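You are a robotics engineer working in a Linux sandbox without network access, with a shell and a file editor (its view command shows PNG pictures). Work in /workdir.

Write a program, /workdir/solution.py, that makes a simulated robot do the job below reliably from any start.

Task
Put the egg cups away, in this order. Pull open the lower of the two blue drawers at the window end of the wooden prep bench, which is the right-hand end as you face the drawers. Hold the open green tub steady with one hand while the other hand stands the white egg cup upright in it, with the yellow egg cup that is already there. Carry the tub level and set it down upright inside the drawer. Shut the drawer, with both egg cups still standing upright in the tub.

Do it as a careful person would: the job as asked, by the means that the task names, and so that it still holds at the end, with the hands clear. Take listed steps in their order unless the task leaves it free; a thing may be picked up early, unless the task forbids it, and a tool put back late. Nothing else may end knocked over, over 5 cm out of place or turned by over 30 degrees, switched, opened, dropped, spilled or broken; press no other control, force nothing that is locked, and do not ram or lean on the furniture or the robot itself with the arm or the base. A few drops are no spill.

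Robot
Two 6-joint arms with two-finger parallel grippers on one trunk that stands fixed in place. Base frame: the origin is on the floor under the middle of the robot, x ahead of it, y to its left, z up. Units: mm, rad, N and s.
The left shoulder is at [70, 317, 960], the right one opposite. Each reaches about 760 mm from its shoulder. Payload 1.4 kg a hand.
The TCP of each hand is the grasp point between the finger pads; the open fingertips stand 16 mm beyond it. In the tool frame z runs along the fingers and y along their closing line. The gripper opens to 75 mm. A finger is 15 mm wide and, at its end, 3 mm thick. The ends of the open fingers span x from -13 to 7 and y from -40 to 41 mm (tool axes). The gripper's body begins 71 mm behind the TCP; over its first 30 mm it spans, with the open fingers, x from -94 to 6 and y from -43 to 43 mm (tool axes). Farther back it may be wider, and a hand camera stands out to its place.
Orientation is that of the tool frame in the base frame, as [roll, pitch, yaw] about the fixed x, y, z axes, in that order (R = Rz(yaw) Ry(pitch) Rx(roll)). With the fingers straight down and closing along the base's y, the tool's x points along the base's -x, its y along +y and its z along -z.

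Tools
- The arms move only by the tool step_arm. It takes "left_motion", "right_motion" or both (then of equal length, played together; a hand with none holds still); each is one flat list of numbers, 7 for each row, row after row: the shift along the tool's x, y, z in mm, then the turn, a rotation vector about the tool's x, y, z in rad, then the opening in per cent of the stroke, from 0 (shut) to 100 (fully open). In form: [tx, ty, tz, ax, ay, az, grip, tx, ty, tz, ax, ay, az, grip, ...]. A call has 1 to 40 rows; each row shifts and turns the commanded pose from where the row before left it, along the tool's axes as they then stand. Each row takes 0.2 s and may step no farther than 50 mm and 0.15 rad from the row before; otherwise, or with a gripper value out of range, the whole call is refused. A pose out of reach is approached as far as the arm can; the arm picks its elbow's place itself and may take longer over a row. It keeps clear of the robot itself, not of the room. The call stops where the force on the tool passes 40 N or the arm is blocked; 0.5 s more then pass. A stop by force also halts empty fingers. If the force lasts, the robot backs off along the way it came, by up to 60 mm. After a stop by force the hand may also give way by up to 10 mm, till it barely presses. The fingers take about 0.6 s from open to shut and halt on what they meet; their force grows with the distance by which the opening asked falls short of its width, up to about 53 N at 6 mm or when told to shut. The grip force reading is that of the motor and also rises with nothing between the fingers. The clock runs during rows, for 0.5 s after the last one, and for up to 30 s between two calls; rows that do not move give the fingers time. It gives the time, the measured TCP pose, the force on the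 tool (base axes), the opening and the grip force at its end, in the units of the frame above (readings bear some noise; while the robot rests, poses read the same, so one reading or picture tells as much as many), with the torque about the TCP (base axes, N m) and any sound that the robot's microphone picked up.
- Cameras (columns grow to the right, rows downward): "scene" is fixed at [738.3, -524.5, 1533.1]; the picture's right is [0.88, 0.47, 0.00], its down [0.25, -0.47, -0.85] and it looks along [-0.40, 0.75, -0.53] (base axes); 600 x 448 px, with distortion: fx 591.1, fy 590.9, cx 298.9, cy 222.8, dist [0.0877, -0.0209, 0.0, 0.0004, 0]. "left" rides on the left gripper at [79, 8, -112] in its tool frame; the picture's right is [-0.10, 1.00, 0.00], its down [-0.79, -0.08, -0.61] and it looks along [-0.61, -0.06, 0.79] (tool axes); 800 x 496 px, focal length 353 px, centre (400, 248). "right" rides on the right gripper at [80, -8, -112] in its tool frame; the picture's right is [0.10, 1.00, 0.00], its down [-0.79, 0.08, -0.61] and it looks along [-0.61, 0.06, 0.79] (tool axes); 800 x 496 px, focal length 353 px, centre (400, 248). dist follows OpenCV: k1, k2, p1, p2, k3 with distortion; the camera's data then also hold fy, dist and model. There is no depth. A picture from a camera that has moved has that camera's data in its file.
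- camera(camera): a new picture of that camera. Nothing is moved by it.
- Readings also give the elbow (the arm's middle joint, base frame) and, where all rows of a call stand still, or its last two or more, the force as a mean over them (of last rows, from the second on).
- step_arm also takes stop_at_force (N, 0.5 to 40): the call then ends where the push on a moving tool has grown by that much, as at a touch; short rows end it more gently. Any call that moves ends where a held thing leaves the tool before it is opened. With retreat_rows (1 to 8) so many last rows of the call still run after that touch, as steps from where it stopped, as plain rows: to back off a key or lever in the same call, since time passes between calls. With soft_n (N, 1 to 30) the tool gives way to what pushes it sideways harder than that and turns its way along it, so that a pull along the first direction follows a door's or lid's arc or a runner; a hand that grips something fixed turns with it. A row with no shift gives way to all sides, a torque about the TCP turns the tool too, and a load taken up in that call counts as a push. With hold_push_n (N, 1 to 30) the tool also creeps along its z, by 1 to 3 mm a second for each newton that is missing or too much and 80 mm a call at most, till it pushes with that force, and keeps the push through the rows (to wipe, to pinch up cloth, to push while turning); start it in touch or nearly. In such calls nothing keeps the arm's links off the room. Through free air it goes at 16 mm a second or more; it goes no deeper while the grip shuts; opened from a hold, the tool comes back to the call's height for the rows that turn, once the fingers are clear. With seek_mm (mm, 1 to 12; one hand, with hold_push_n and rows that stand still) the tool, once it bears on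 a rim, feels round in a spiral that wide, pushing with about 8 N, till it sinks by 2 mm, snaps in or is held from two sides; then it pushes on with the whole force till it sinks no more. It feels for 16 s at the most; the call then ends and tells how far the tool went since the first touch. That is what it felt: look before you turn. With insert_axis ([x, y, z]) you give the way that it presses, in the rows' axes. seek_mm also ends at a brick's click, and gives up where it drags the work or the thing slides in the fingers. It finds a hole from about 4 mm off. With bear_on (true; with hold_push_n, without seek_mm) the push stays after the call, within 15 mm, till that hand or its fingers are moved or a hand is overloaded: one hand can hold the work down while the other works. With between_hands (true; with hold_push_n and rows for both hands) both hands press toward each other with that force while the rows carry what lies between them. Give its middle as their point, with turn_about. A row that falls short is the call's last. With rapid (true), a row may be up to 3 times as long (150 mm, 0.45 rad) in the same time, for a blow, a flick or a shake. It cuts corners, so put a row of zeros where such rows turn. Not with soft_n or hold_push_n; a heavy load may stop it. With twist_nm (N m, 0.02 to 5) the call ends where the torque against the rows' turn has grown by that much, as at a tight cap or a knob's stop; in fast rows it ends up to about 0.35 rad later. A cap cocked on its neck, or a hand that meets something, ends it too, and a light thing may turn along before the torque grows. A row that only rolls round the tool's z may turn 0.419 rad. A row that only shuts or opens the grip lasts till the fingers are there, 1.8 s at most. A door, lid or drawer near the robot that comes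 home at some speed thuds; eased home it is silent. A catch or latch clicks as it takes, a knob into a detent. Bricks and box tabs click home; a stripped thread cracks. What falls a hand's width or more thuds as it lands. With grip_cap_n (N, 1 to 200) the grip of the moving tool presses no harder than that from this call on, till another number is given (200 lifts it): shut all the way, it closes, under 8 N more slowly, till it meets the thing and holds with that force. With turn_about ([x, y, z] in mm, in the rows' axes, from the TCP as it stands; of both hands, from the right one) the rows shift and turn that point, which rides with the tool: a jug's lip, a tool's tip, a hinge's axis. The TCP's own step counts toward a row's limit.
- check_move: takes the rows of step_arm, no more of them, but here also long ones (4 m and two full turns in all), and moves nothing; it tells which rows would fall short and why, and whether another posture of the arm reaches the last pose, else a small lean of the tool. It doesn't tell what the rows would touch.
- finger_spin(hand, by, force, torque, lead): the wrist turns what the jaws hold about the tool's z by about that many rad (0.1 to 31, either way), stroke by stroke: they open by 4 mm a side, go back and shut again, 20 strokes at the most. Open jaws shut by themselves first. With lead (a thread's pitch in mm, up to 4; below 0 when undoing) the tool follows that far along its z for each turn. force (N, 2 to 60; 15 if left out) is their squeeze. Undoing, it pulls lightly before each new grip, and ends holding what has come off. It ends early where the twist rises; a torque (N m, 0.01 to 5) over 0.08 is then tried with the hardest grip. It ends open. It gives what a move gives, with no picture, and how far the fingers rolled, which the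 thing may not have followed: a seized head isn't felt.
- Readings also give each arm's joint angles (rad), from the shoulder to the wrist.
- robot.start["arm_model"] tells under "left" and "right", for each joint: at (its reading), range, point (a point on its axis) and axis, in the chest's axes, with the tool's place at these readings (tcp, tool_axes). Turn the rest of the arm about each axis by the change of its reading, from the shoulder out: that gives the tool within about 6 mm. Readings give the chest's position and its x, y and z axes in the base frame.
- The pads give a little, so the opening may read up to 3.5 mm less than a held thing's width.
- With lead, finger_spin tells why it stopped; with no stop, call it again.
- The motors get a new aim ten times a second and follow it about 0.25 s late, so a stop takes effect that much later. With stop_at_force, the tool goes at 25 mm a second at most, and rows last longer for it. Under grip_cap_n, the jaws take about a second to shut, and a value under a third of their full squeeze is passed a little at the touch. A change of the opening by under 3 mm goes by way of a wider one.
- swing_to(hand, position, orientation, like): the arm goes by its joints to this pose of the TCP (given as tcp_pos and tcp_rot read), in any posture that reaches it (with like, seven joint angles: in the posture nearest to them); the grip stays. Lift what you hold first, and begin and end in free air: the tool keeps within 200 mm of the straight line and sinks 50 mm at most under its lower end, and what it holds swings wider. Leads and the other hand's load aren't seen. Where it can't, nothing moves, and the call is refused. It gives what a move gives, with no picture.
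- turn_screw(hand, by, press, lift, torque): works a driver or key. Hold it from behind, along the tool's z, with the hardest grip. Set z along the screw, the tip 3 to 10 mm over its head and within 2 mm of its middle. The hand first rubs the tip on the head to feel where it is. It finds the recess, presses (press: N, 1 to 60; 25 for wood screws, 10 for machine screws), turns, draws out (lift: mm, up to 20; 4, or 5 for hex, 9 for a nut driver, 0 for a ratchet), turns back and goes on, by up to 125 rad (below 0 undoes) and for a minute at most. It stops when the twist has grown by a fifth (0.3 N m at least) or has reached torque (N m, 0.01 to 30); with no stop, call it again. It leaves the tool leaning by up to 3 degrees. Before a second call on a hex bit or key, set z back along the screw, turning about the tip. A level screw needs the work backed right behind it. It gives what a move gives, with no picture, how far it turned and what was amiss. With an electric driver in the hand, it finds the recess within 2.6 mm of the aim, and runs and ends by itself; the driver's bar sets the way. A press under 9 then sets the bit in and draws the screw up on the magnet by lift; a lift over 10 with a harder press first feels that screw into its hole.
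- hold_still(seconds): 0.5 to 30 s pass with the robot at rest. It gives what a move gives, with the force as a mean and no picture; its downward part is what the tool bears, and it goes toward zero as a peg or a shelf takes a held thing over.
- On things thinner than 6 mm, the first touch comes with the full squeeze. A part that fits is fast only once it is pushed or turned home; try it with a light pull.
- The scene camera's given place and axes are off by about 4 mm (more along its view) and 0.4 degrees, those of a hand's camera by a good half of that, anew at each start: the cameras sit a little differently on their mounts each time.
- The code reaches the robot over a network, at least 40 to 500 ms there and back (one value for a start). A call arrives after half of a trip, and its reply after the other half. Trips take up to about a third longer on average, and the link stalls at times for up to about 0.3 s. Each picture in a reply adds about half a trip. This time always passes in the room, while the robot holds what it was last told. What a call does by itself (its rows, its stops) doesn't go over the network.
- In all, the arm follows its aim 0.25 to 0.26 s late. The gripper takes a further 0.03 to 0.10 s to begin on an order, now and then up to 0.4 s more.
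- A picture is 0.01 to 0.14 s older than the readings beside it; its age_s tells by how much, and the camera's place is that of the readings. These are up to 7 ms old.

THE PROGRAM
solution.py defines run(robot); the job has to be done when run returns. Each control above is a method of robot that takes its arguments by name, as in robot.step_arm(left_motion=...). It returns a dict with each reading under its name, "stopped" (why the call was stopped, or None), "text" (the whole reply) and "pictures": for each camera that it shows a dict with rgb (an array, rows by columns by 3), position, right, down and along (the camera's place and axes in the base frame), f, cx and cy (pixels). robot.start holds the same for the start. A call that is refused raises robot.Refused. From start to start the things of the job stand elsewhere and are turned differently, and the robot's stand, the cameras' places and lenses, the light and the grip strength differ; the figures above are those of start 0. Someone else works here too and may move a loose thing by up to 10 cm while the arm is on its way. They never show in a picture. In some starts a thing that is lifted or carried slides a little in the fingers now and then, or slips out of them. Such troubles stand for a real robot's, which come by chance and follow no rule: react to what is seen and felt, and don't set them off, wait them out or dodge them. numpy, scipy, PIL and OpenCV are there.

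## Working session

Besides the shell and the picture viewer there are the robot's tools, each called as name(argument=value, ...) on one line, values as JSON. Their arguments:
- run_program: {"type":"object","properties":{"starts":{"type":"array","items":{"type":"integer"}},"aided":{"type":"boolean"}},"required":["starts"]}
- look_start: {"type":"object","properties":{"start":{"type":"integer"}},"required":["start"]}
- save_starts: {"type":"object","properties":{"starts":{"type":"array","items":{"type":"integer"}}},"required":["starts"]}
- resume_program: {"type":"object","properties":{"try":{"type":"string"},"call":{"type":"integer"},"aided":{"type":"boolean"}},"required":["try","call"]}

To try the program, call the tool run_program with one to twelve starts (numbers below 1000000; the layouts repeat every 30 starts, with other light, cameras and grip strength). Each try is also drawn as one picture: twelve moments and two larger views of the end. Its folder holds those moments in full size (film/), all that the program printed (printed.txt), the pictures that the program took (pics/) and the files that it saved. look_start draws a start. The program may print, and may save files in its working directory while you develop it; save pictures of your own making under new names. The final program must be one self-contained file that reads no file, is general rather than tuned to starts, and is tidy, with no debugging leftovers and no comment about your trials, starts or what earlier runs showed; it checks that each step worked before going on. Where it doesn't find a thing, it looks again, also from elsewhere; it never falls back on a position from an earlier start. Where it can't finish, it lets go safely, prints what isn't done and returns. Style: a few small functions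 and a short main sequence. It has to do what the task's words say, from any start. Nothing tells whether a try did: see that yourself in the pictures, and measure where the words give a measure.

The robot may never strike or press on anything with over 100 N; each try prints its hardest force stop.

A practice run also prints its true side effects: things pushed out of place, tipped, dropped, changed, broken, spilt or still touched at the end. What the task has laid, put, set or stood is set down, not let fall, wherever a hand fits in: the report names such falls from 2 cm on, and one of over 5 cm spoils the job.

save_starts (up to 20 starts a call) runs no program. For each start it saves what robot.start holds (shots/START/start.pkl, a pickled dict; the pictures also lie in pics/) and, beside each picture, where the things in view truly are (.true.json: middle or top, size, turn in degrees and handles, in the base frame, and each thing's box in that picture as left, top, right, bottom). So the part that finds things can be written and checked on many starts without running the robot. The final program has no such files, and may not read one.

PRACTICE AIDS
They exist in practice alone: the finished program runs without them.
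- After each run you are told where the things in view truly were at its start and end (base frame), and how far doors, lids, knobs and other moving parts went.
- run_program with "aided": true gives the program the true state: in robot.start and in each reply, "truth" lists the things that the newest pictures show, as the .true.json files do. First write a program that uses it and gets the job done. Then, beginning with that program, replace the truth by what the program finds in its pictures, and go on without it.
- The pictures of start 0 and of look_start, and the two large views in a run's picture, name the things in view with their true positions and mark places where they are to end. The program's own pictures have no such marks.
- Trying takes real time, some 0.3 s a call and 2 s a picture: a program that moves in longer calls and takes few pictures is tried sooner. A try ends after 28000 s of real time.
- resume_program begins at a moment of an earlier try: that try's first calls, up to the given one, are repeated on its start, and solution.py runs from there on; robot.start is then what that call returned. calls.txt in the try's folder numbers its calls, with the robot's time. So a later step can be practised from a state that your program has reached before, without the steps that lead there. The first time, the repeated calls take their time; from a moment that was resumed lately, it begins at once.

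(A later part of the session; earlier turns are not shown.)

View /workdir/dev/mont0.png

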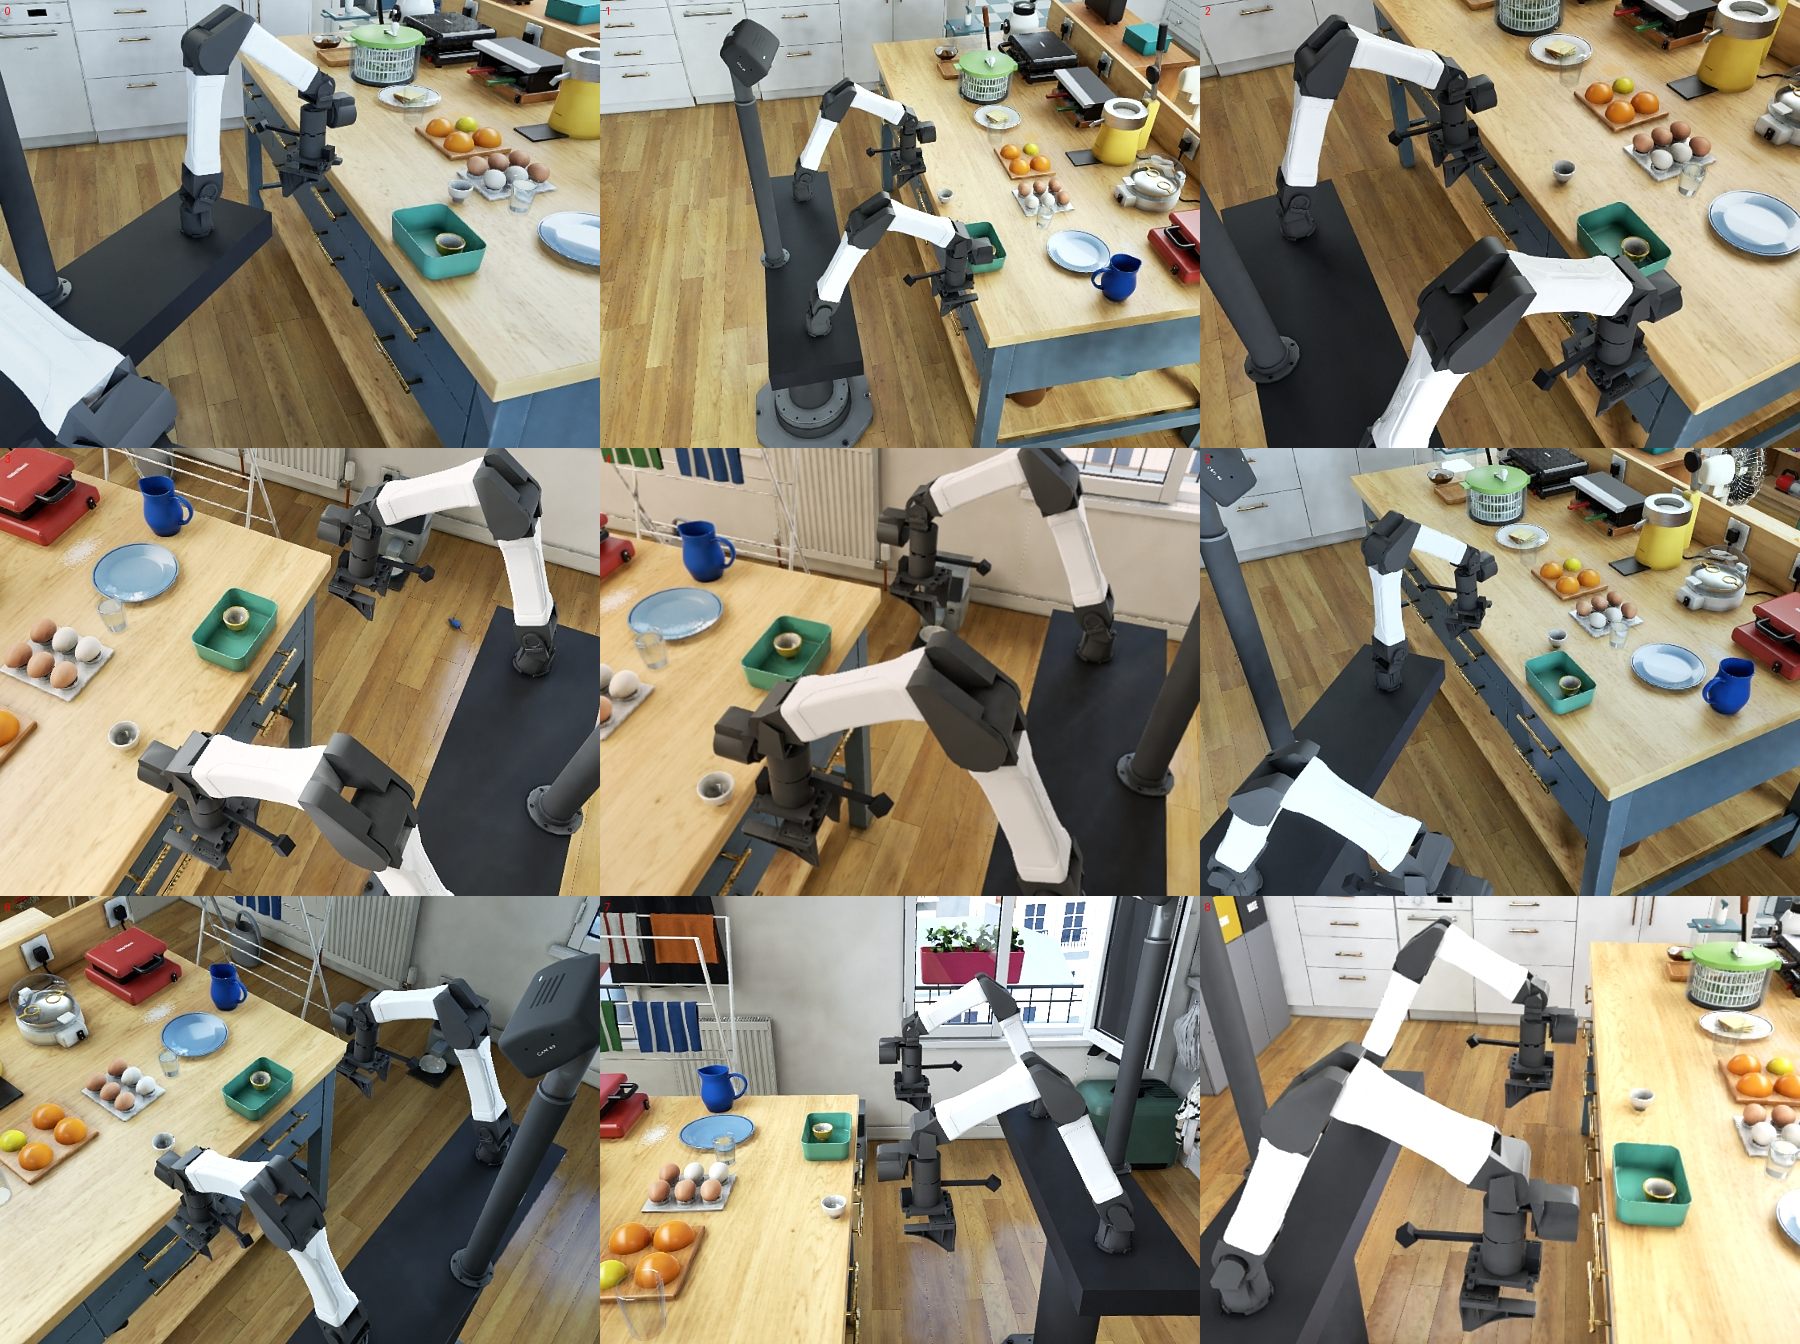

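View /workdir/dev/mont1.png

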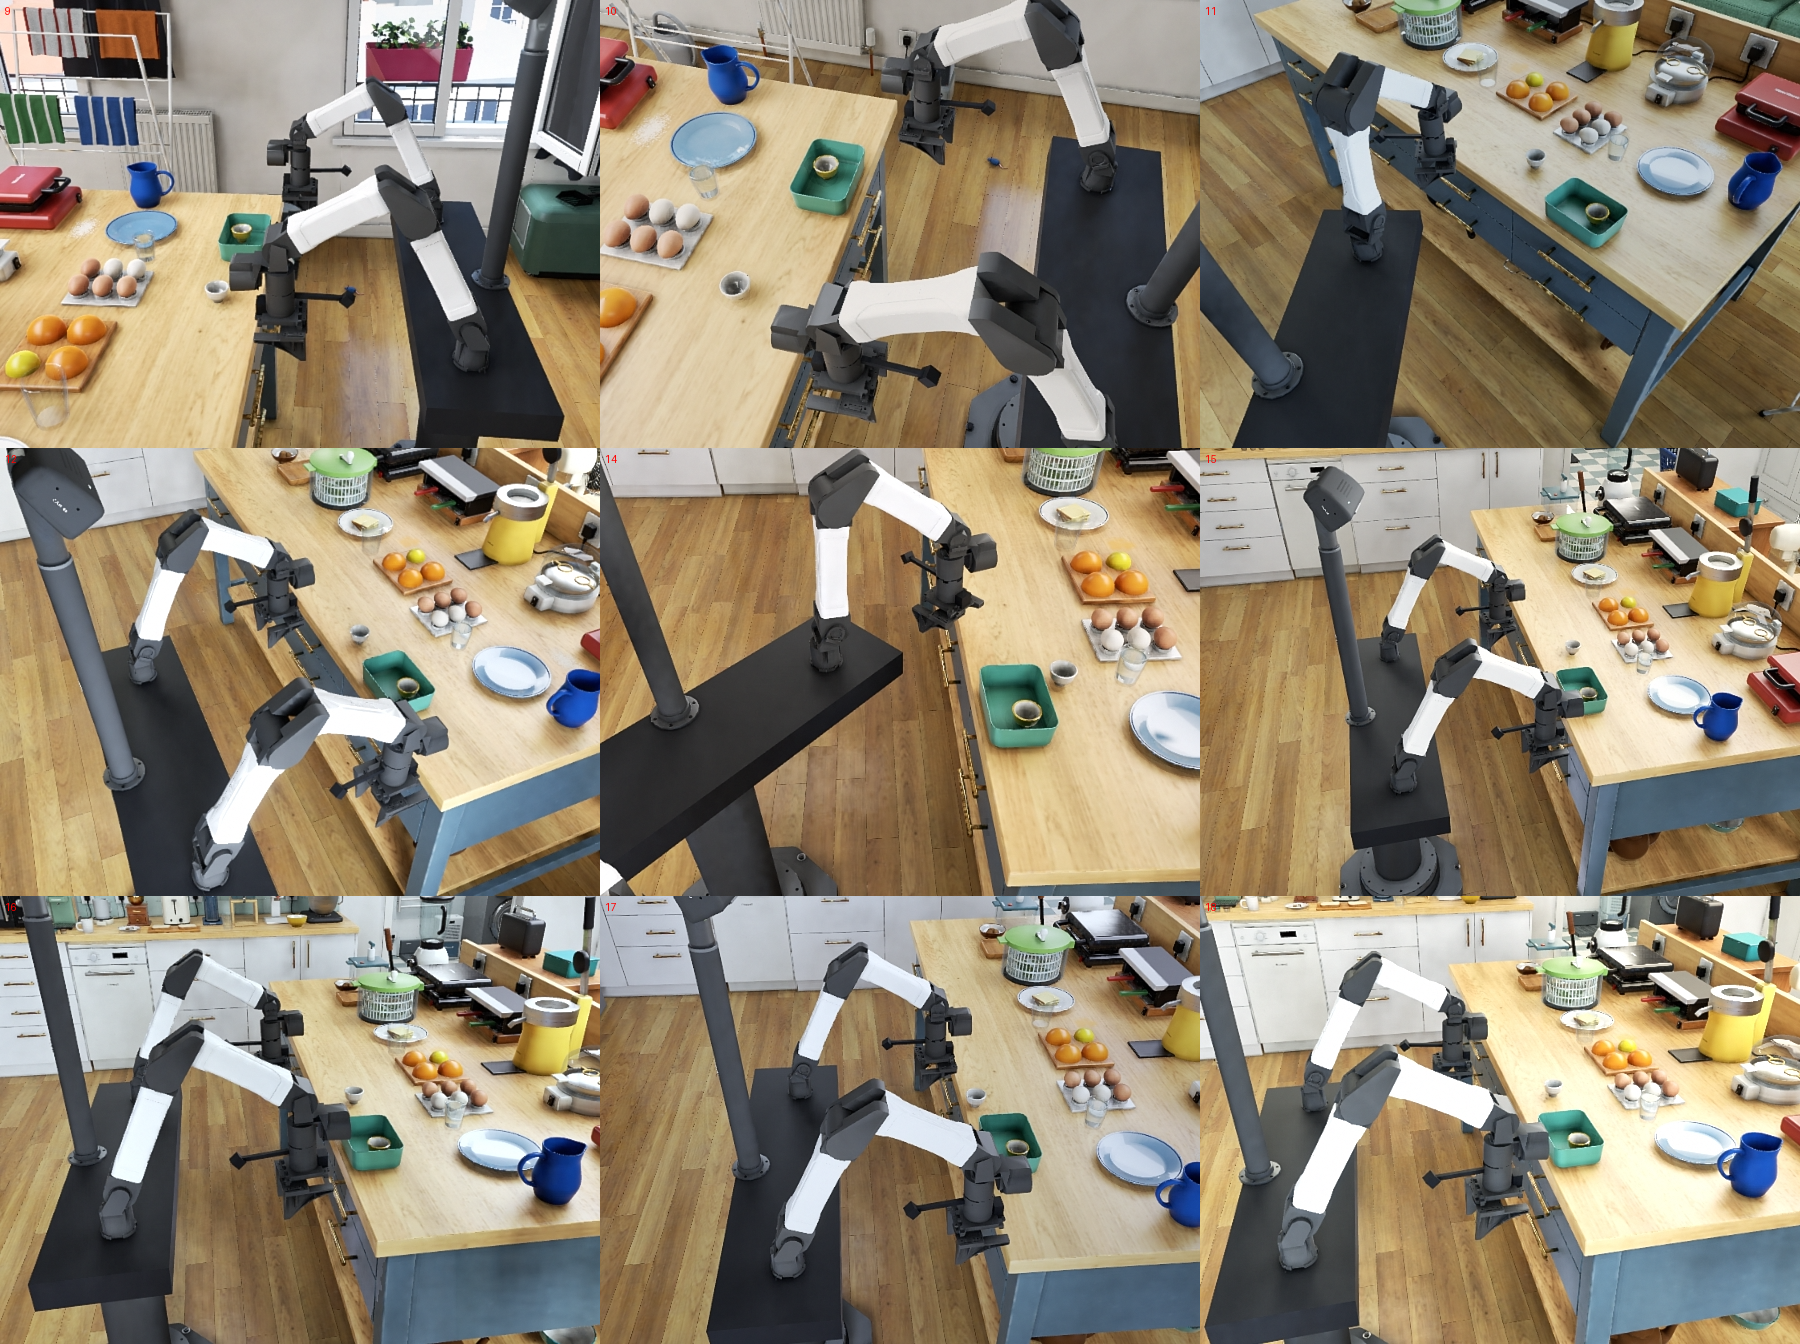

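View /workdir/dev/mont2.png

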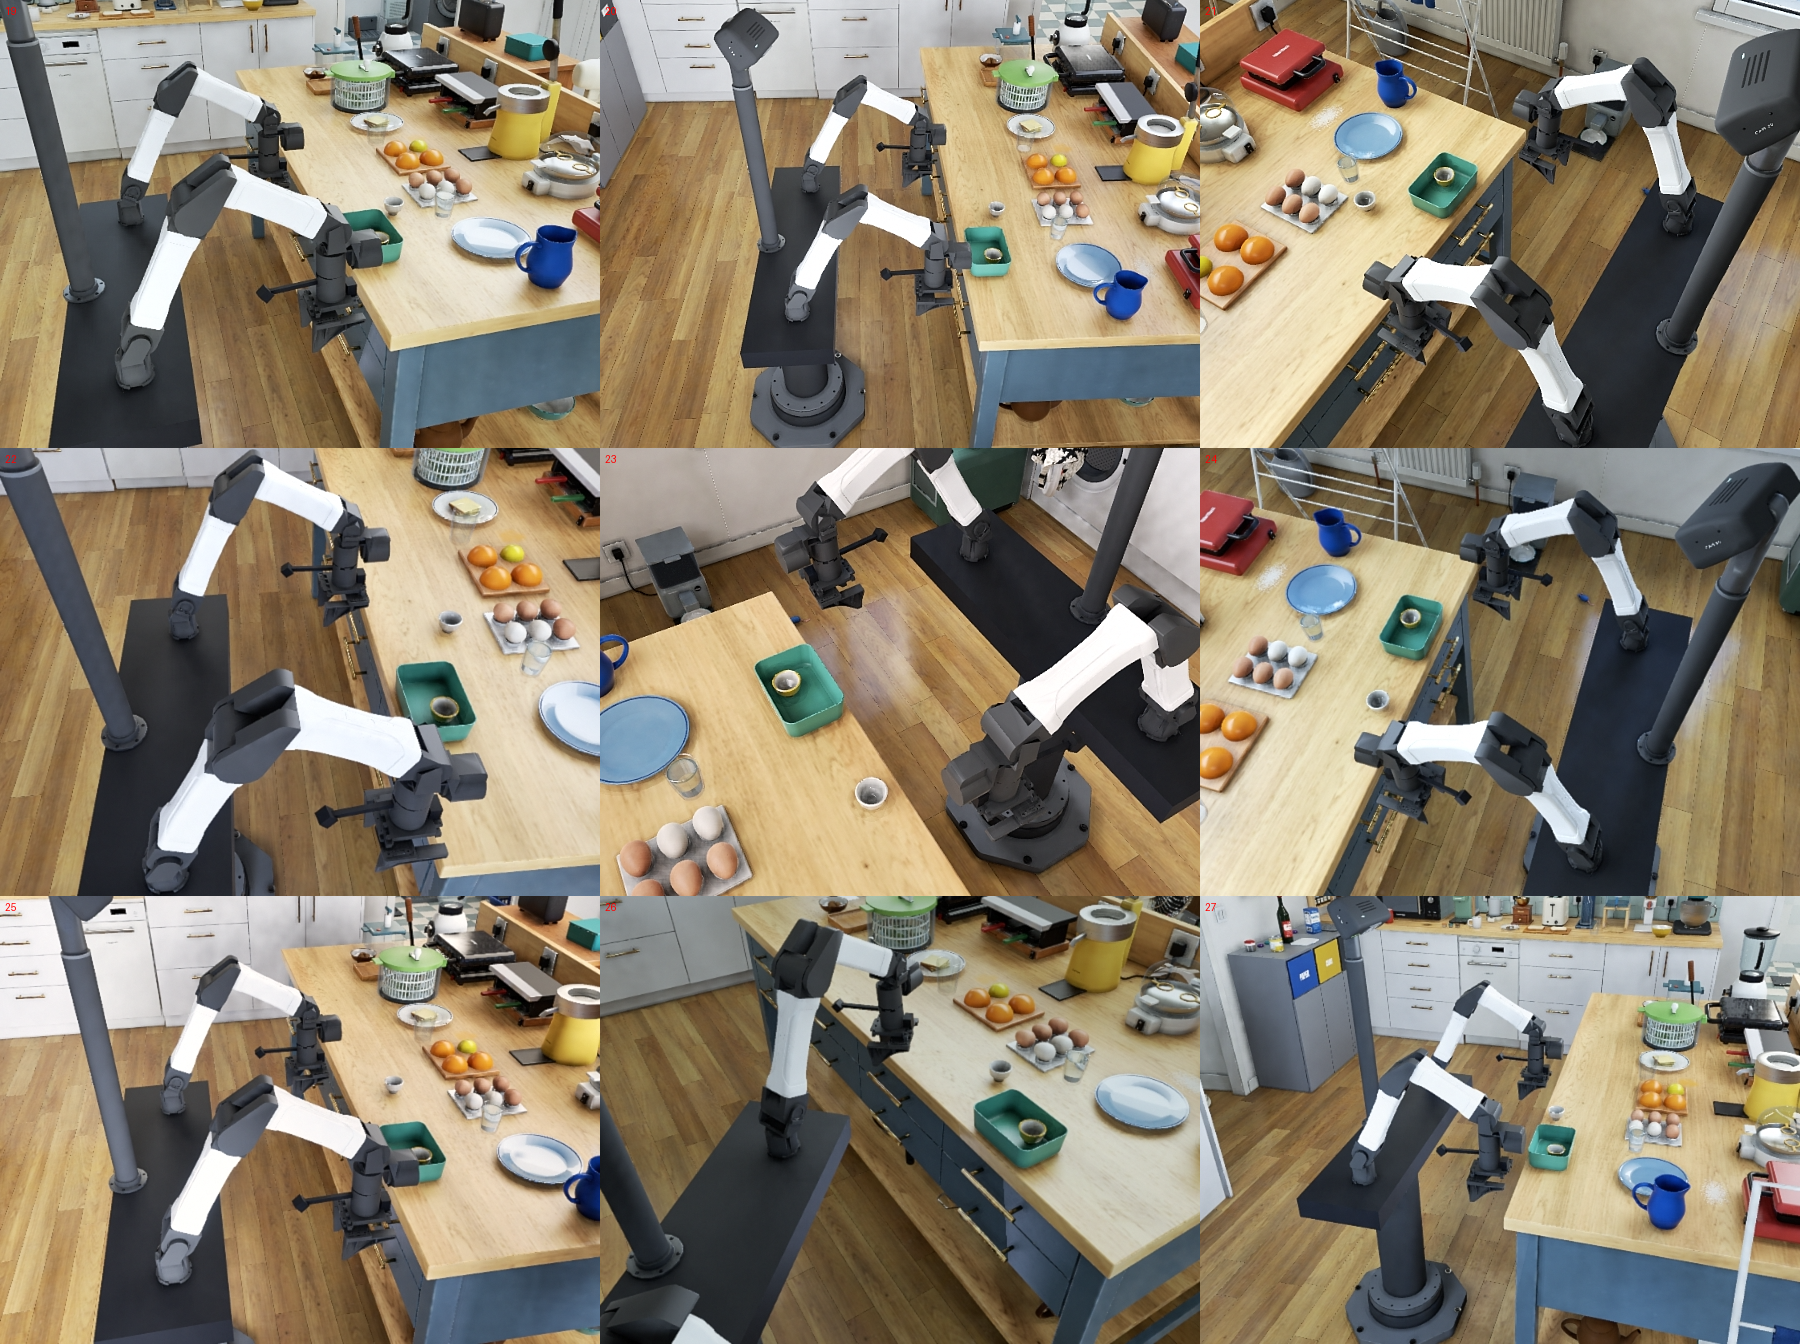

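```bash
cd /workdir; cat > dev/kin.py <<'E'
import numpy as np, pickle
from scipy.spatial.transform import Rotation as Rot
def fk(model,q):
    R=np.eye(3); t=np.zeros(3)
    for at,p,a,qq in zip(model['at'],model['point'],model['axis'],q):
        a=np.array(a,float); p=np.array(p,float)
        if not a.any(): continue
        r=Rot.from_rotvec(a/np.linalg.norm(a)*(qq-at)).as_matrix()
        t=t+R@(p-r@p); R=R@r
    return R@np.array(model['tcp'])+t+[0,0,960], R@np.array(model['tool_axes']).T
SIDE={'left':1,'right':-1}
def ik(hand,p,R):
    s=SIDE[hand]
    w=p-44*R[:,0]-166.3*R[:,2]-np.array([60,300*s,960.])
    yaw=np.arctan2(w[1],w[0])
    A=Rot.from_euler('z',-yaw).as_matrix()@R
    z=A[:,2]
    side=np.arcsin(np.clip(z[1],-1,1))
    phi=np.arctan2(z[0],z[2])%(2*np.pi)
    r=np.hypot(w[0],w[1])-20-74*np.sin(phi); h=w[2]-74*np.cos(phi)
    d=np.hypot(r,h)
    c=(d*d-264**2-252.2**2)/(2*264*252.2)
    el=np.arccos(np.clip(c,-1,1))
    q2=np.arctan2(r,h)-np.arctan2(252.2*np.sin(el),264+252.2*np.cos(el))
    q3=el+0.240
    q4=phi-q2-q3
    x0=np.array([np.cos(phi),0,-np.sin(phi)])
    roll=np.arctan2(np.cross(x0,A[:,0])@z,x0@A[:,0])
    return np.array([-s*yaw,q2,q3,q4,np.pi/2+s*side,-s*roll]),d
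if __name__=='__main__':
    d=pickle.load(open('shots/0/start.pkl','rb'))
    rng=np.random.default_rng(0)
    for h in SIDE:
        m=d['arm_model'][h]
        for i in range(4):
            q=np.array([rng.uniform(-1,1),rng.uniform(.2,1.5),0,rng.uniform(.6,2),rng.uniform(-1,1),rng.uniform(.8,2.4),rng.uniform(-2,2)])
            p,R=fk(m,q)
            print(h,np.round(q[[0,1,3,4,5,6]],3),np.round(ik(h,p,R)[0],3))
E
python3 dev/kin.py
```

```text
left [ 0.274  0.551  0.657 -0.967  2.101  1.651] [ 0.274  0.552  0.655 -0.966  2.101  1.651]
left [ 0.213  1.148  1.361  0.87   2.105 -1.989] [ 0.213  1.149  1.361  0.87   2.105 -1.989]
left [ 0.715  0.244  1.622 -0.649  2.181  0.166] [ 0.715  0.244  1.621 -0.649  2.181  0.166]
left [-0.401  0.749  0.64  -0.751  1.873  0.589] [-0.401  0.75   0.639 -0.751  1.873  0.589]
right [0.231 0.699 1.996 0.962 1.897 0.602] [0.231 0.699 1.996 0.962 1.897 0.602]
right [ 0.377  0.706  0.789  0.443  1.641 -0.759] [ 0.377  0.706  0.789  0.443  1.641 -0.759]
right [-0.028  1.356  1.908 -0.284  1.714 -0.713] [-0.028  1.356  1.908 -0.284  1.715 -0.712]
right [0.189 0.639 1.148 0.781 1.163 0.493] [0.189 0.639 1.148 0.781 1.164 0.493]
```

```bash
cd /workdir; cat > dev/base0.py <<'E'
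import numpy as np, pickle, time
from scipy.spatial.transform import Rotation as Rot
def rot(axis,a): return Rot.from_euler(axis,a).as_matrix()
DOWN=np.array([[-1.,0,0],[0,1,0],[0,0,-1]])
def tool(yaw,pitch,roll=0):
    return rot('z',np.radians(yaw))@rot('y',np.radians(pitch-90))@DOWN@rot('z',np.radians(roll))
class Arm:
    def __init__(s,robot,hand):
        s.robot,s.hand=robot,hand; s.take(robot.start); s.grip=100
    def take(s,r):
        s.r=r
        s.p=np.array(r[s.hand+'_tcp_pos'],float); s.R=Rot.from_euler('xyz',r[s.hand+'_tcp_rot']).as_matrix()
    def rows(s,p,R,grip=None,step=30,turn=.12):
        if grip is not None: s.grip=grip
        rv=Rot.from_matrix(s.R.T@R).as_rotvec(); d=np.array(p)-s.p
        n=int(max(1,np.ceil(np.linalg.norm(d)/step),np.ceil(np.linalg.norm(rv)/turn)))
        out=[]
        for i in range(n):
            Ri=s.R@Rot.from_rotvec(rv*i/n).as_matrix()
            out+= list(Ri.T@d/n)+list(rv/n)+[s.grip]
        return [float(x) for x in out]
    def go(s,p,R,grip=None,step=30,tag='',**kw):
        r=s.robot.step_arm(**{s.hand+'_motion':s.rows(p,R,grip,step)},**kw); s.take(r)
        print(tag,s.hand,'t',r['clock'],'err',np.round(s.p-p,1),np.round(np.degrees(Rot.from_matrix(s.R@R.T).as_rotvec()),1),'F',r[s.hand+'_wrist_force'],'w',r[s.hand+'_gripper_width'],r['stopped'])
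        return r
LOG=[]
def snap(robot,cam,tag):
    r=robot.camera(camera=cam)
    pic=r['pictures'][cam] if 'pictures' in r else r[cam]
    LOG.append((tag,cam,pic,{k:v for k,v in r.items() if k not in('pictures','left','right','scene')}))
    pickle.dump(LOG,open('log.pkl','wb'))
    return pic
E
cat > dev/e1.py <<'E'
def run(robot):
    print(robot.start.keys())
    L,R=Arm(robot,'left'),Arm(robot,'right')
    r=R.go([380,-300,1000],tool(0,80)); print(r.keys(), r['text'], list(r.get('pictures',{})))
    for i in range(3):
        r=robot.step_arm(right_motion=[0,0,0,0,0,0,100]); R.take(r); print(r['clock'],R.p)
    R.go([380,-300,1000],tool(0,80)); R.go([380,-300,1000],tool(0,80))
    L.go([380,300,1000],tool(0,80))
    L.go([500,250,1030],tool(-20,70)); snap(robot,'left','l1')
    L.go([590,210,980],tool(-15,55)); snap(robot,'left','l2')
    L.go([645,232,950],tool(-10,45)); snap(robot,'left','l3')
    R.go([500,-180,1030],tool(10,70)); snap(robot,'right','r1')
    R.go([570,-165,990],tool(0,55)); snap(robot,'right','r2')
    snap(robot,'scene','s1')
    R.go([380,-200,1000],tool(0,70))
    R.go([380,-150,800],tool(0,65,-90)); snap(robot,'right','r3')
    R.go([430,-101,720],tool(0,50,-90),50); snap(robot,'right','r4')
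    snap(robot,'scene','s2')
    print(robot.check_move(right_motion=[0,0,300,0,0,0,100]))
E
cat dev/base0.py dev/e1.py > solution.py
python3 - <<'E'
import sys; sys.path.insert(0,'dev')
from kin import *; from base0 import *
for h,p,R in [('right',[380,-150,800],tool(0,65,-90)),('right',[380,-150,800],tool(0,65,90)),('right',[430,-101,720],tool(0,50,-90)),('right',[430,-101,720],tool(0,50,90)),('left',[645,232,950],tool(-10,45))]:
    print(np.round(ik(h,np.array(p),R)[0],2),ik(h,np.array(p),R)[1], R[:,0].round(2))
E
```

```text
[ 0.66  0.38  2.25  0.16  1.83 -0.96] 277.25486237173084 [-0. -1. -0.]
[0.4  0.25 2.46 0.03 1.74 1.94] 229.7275439564442 [-0.  1. -0.]
[ 0.75  0.82  2.13 -0.36  2.02 -0.96] 303.4056455201237 [-0. -1. -0.]
[ 0.53  0.76  2.38 -0.62  1.9   1.99] 247.66941500923127 [-0.  1. -0.]
[ 0.11  0.74  1.08  0.53  1.52 -0.05] 470.88833248265234 [-0.7   0.12 -0.71]
```

run_program(starts=[3], aided=true)

```text
start 3: the program ran to its end; ended at 22 s after 25 calls; force stops 0; side effects: none; picture: runs/004_start3/film.png
truly, at the start (base frame, mm): fourth lower bench drawer from the left middle [762.0, -101.0, 619.0], slid to 0.0 (shut 0.0, open 405.0); egg cup middle [673.0, 224.0, 898.0], turned 132.0 degrees; laundry pod tub middle [620.0, -80.0, 907.0], turned 90.0 degrees; pod tub top [620.0, -80.0, 884.0], turned 90.0 degrees; egg cup middle [635.0, -105.0, 902.0], turned 90.0 degrees; third upper bench drawer from the left middle [763.0, 333.0, 754.0], slid to 0.0 (shut 0.0, open 405.0); fourth upper bench drawer from the left middle [763.0, -101.0, 754.0], slid to 0.0 (shut 0.0, open 405.0)
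truly, at the end (base frame, mm): fourth lower bench drawer from the left middle [762.0, -101.0, 619.0], slid to 0.0 (shut 0.0, open 405.0); egg cup middle [673.0, 224.0, 898.0], turned 132.0 degrees; laundry pod tub middle [620.0, -80.0, 907.0], turned 90.0 degrees; pod tub top [620.0, -80.0, 884.0], turned 90.0 degrees; egg middle [855.0, 167.0, 913.0], turned -84.0 degrees; egg middle [855.0, 97.0, 913.0], turned -82.0 degrees; third upper bench drawer from the left middle [763.0, 333.0, 754.0], slid to 0.0 (shut 0.0, open 405.0); orange half middle [892.0, 308.0, 911.0], turned 90.0 degrees; egg cup middle [635.0, -105.0, 902.0], turned 90.0 degrees; egg middle [909.0, 167.0, 913.0], turned -75.0 degrees; egg tray middle [910.0, 130.0, 888.0], turned 90.0 degrees; egg middle [910.0, 97.0, 913.0], turned -86.0 degrees; orange half middle [892.0, 405.0, 911.0], turned 90.0 degrees; water measure middle [860.0, 6.0, 918.0], turned 90.0 degrees; small board middle [930.0, 360.0, 887.0], turned 90.0 degrees; egg middle [964.0, 167.0, 913.0], turned -71.0 degrees
truly, parts that move: fourth lower bench drawer from the left slides from 0 (shut) to 405 (open) mm: 0 at the start, 0 to 0 on the way, 0 at the end; third upper bench drawer from the left slides from 0 (shut) to 405 (open) mm: 0 at the start, 0 to 0 on the way, 0 at the end; fourth upper bench drawer from the left slides from 0 (shut) to 405 (open) mm: 0 at the start, 0 to 0 on the way, 0 at the end
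rom here)', 'right hand would fall short': 'row 1 (row 1: joint 2 at its end (1 is at the shoulder); short by 21.0 mm and 0.0 rad; no clear posture reaches the last pose from here)', 'truth': [{'name': 'fourth lower bench drawer from the left', 'centre': [762.0, -101.0, 619.0], 'handles': [[542.0, -101.0, 638.0]], 'moves': 'slides', 'axis': [-1.0, 0.0, 0.0], 'now': 0.0, 'shut_open': [0.0, 405.0]}, {'name': 'egg cup', 'centre': [673.0, 224.0, 898.0], 'size': [54.0, 51.0, 37.0], 'yaw': 132.0, 'tilt': 0, 'foot_top_z': [880.0, 917.0]}, {'name': 'laundry pod tub', 'centre': [620.0, -80.0, 907.0], 'size': [170.0, 120.0, 55.0], 'yaw': 90.0, 'tilt': 0, 'foot_top_z': [880.0, 935.0]}, {'name': 'pod tub', 'top': [620.0, -80.0, 884.0], 'size': [156.0, 106.0], 'yaw': 90.0}, {'name': 'egg', 'centre': [855.0, 167.0, 913.0], 'size': [43.0, 43.0, 57.0], 'yaw': -84.0, 'tilt': 96, 'foot_top_z': [888.0, 938.0]}, {'name': 'egg', 'centre': [855.0, 97.0, 913.0], 'size': [43.0, 43.0, 57.0], 'yaw': -82.0, 'tilt': 96, 'foot_top_z': [888.0, 937.0]}, {'name': 'third upper bench drawer from the left', 'centre': [763.0, 333.0, 754.0], 'handles': [[542.0, 333.0, 772.0]], 'moves': 'slides', 'axis': [-1.0, 0.0, 0.0], 'now': 0.0, 'shut_open': [0.0, 405.0]}, {'name': 'orange half', 'centre': [892.0, 308.0, 911.0], 'size': [76.0, 72.0, 35.0], 'yaw': 90.0, 'tilt': 0, 'foot_top_z': [894.0, 929.0]}, {'name': 'egg cup', 'centre': [635.0, -105.0, 902.0], 'size': [54.0, 51.0, 37.0], 'yaw': 90.0, 'tilt': 0, 'foot_top_z': [884.0, 921.0]}, {'name': 'egg', 'centre': [909.0, 167.0, 913.0], 'size': [43.0, 43.0, 57.0], 'yaw': -75.0, 'tilt': 95, 'foot_top_z': [889.0, 937.0]}, {'name': 'egg tray', 'centre': [910.0, 130.0, 888.0], 'size': [140.0, 170.0, 16.0], 'yaw': 90.0, 'tilt': 0, 'foot_top_z': [880.0, 896.0]}, {'name':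 'egg', 'centre': [910.0, 97.0, 913.0], 'size': [43.0, 43.0, 57.0], 'yaw': -86.0, 'tilt': 96, 'foot_top_z': [889.0, 938.0]}, {'name': 'orange half', 'centre': [892.0, 405.0, 911.0], 'size': [76.0, 72.0, 35.0], 'yaw': 90.0, 'tilt': 0, 'foot_top_z': [894.0, 929.0]}, {'name': 'water measure', 'centre': [860.0, 6.0, 918.0], 'size': [52.0, 53.0, 75.0], 'yaw': 90.0, 'tilt': 0, 'foot_top_z': [880.0, 955.0]}, {'name': 'small board', 'centre': [930.0, 360.0, 887.0], 'size': [200.0, 170.0, 14.0], 'yaw': 90.0, 'tilt': 0, 'foot_top_z': [880.0, 894.0]}, {'name': 'egg', 'centre': [964.0, 167.0, 913.0], 'size': [43.0, 43.0, 57.0], 'yaw': -71.0, 'tilt': 96, 'foot_top_z': [888.0, 938.0]}], 'pictures': {}}
```

```bash
cd /workdir; ls runs/004_start3 runs/004_start3/pics; cut -c1-420 runs/004_start3/printed.txt; cat runs/004_start3/calls.txt | cut -c1-150 | head -8
```

```text
runs/004_start3:
calls.txt
film
film.png
log.pkl
pics
printed.txt
solution.py

runs/004_start3/pics:
000_left.json
000_left.png
000_right.json
000_right.png
000_scene.json
000_scene.png
010_left.json
010_left.png
012_left.json
012_left.png
015_left.json
015_left.png
017_right.json
017_right.png
019_right.json
019_right.png
020_scene.json
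020_scene.png
024_right.json
024_right.png
026_right.json
026_right.png
027_scene.json
027_scene.png
dict_keys(['stopped', 'text', 'clock', 'left_tcp_pos', 'left_tcp_rot', 'left_wrist_force', 'left_wrist_torque', 'left_gripper_width', 'left_grasp_force', 'left_joint angles', 'left_elbow', 'right_tcp_pos', 'right_tcp_rot', 'right_wrist_force', 'right_wrist_torque', 'right_gripper_width', 'right_grasp_force', 'right_joint angles', 'right_elbow', 'chest position', 'chest axes', 'truth', 'pictures', 'arm_model'])
 right t 1.5 err [-0.5  0.3 -4.4] [-0.4  0.7  0.3] F [4.4, 1.0, 1.1] w 75.1 None
dict_keys(['stopped', 'text', 'clock', 'left_tcp_pos', 'left_tcp_rot', 'left_wrist_force', 'left_wrist_torque', 'left_gripper_width', 'left_grasp_force', 'left_joint angles', 'left_elbow', 'right_tcp_pos', 'right_tcp_rot', 'right_wrist_force', 'right_wrist_torque', 'right_gripper_width', 'right_grasp_force', 'right_joint angles', 'right_elbow', "right joints allow a turn about the tool's z of", 'chest position', 'che
left_tcp_pos: [396.7, 300.6, 884.5]
left_tcp_rot: [3.133, 0.0, 3.135]
left_wrist_force: [0.2, -0.8, -1.0]
left_wrist_torque: [0.03, 0.02, 0.04]
left_gripper_width: 74.8
left_grasp_force: 0.2
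left_joint angles: [0.002, 0.466, 0.0, 1.63, 1.045, 1.58, -0.005]
left_elbow: [199.0, 302.3, 1195.9]
right_tcp_pos: [379.5, -299.7, 995.6]
right_tcp_rot: [-3.135, 0.163, -3.136]
right_wrist_force: [4.4, 1.0, 1.1]
right_wrist_torque: [-0.04, -0.05, -0.06]
right_gripper_width: 75.1
right_grasp_force: 0.1
right_joint angles: [0.003, 0.201, 0.0, 1.527, 1.251, 1.576, -0.002]
right_elbow: [133.0, -297.9, 1220.4]
right joints allow a turn about the tool's z of: [2.094, -2.094]
chest position: [-0.1, 0.1, 959.9]
chest axes: [[1.0, 0.0, 0.0], [0.0, 1.0, 0.0], [0.0, 0.0, 1.0]] []
2.2 [ 379.6 -299.9  995.6]
3.0 [ 379.6 -299.9  995.6]
3.8 [ 379.6 -299.9  995.6]
 right t 4.6 err [-0.7 -0.5 -0.9] [-0.1  0.1 -0.1] F [-2.5, 1.7, -3.9] w 75.1 None
 right t 5.4 err [0.  0.1 1.1] [-0.1 -0.1  0. ] F [-4.2, -0.3, -5.3] w 75.1 None
 left t 6.8 err [-1.9  0.4 -4.7] [ 0.3  0.9 -0. ] F [-1.8, -0.1, -4.0] w 74.8 None
 left t 8.3 err [0.4 1.4 8.6] [ 0.2 -1.2  0.6] F [-10.8, 1.9, -5.9] w 74.8 None
 left t 9.8 err [ 0.  -0.9  6.5] [-0.4 -0.4 -0.8] F [2.3, -0.9, 2.5] w 74.8 None
 left t 11.1 err [-0.2 -4.   0.2] [-0.1 -0.2 -0.3] F [-2.4, 0.3, 0.8] w 74.8 None
 right t 13.1 err [ 0.3 -1.7 10.4] [ 0.9 -0.9 -0.1] F [2.9, 0.8, 0.9] w 75.1 None
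 right t 14.4 err [ 0.9 -1.5 -3.9] [-0.1  0.3  0.2] F [10.1, 1.4, 3.0] w 75.1 None
 right t 16.6 err [ 2.9  1.9 -0.4] [-0.6 -0.7 -0.5] F [5.7, 2.3, 2.8] w 75.1 None
 right t 20.0 err [-4.8  3.3  4.3] [ 0.9  0.3 -0.1] F [0.0, -0.2, -0.3] w 75.1 None
 right t 21.5 err [-2.7 -2.8 -2.1] [-0.1  0.8  0.4] F [-3.4, -2.3, 3.9] w 38.0 None
{'stopped': None, 'text': 'right hand would fall short: row 1 (row 1: joint 2 at its end (1 is at the shoulder); short by 21.0 mm and 0.0 rad; no clear posture reaches the last pose from here)', 'right hand would fall short': 'row 1 (row 1: joint 2 at its end (1 is at the shoulder); short by 21.0 mm and 0.0 rad; no clear posture reaches the last pose from here)', 'truth': [{'name': 'fourth lower bench drawer from the
1 1.5 s step_arm
2 2.2 s step_arm
3 3.0 s step_arm
4 3.8 s step_arm
5 4.6 s step_arm
6 5.4 s step_arm
7 6.8 s step_arm
8 8.3 s step_arm
```

View /workdir/runs/004_start3/film.png

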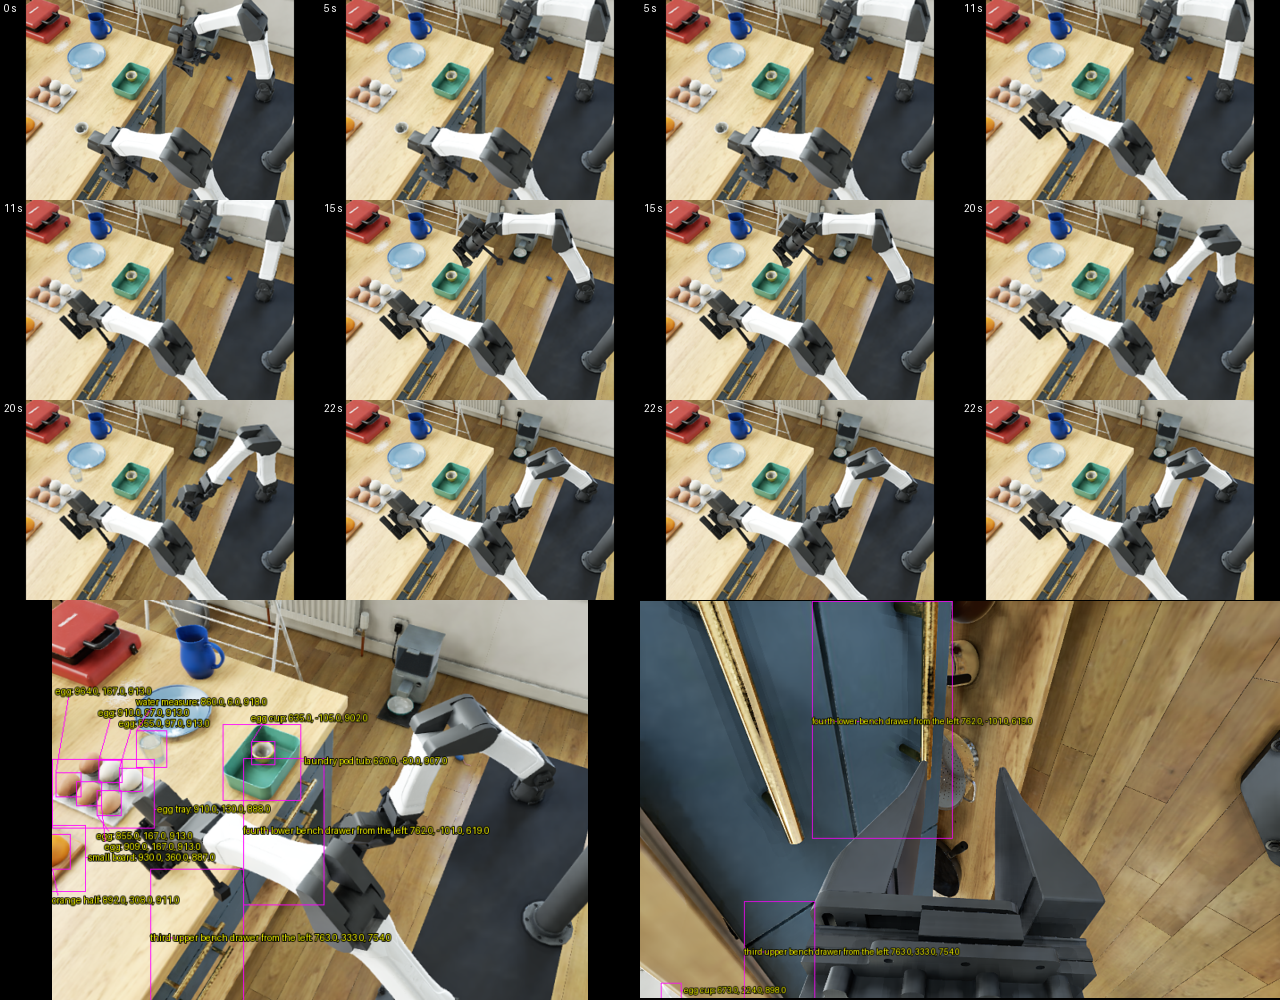

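```bash
cd /workdir; cat > dev/mont.py <<'E'
import sys
from PIL import Image,ImageDraw
out=sys.argv[1]; cols=int(sys.argv[2]); sc=float(sys.argv[3]); fs=sys.argv[4:]
ims=[Image.open(f).convert('RGB') for f in fs]
w=int(max(i.width for i in ims)*sc); h=int(max(i.height for i in ims)*sc)
M=Image.new('RGB',(w*cols,h*((len(ims)+cols-1)//cols)))
for k,(im,f) in enumerate(zip(ims,fs)):
    im=im.resize((int(im.width*sc),int(im.height*sc)),Image.LANCZOS); ImageDraw.Draw(im).text((4,4),f[-28:],fill=(255,0,0)); M.paste(im,((k%cols)*w,(k//cols)*h))
M.save(out)
E
p=runs/004_start3/pics; python3 dev/mont.py dev/m.png 2 1 $p/010_left.png $p/012_left.png $p/015_left.png $p/017_right.png $p/019_right.png $p/024_right.png
```

```text
(no output)
```

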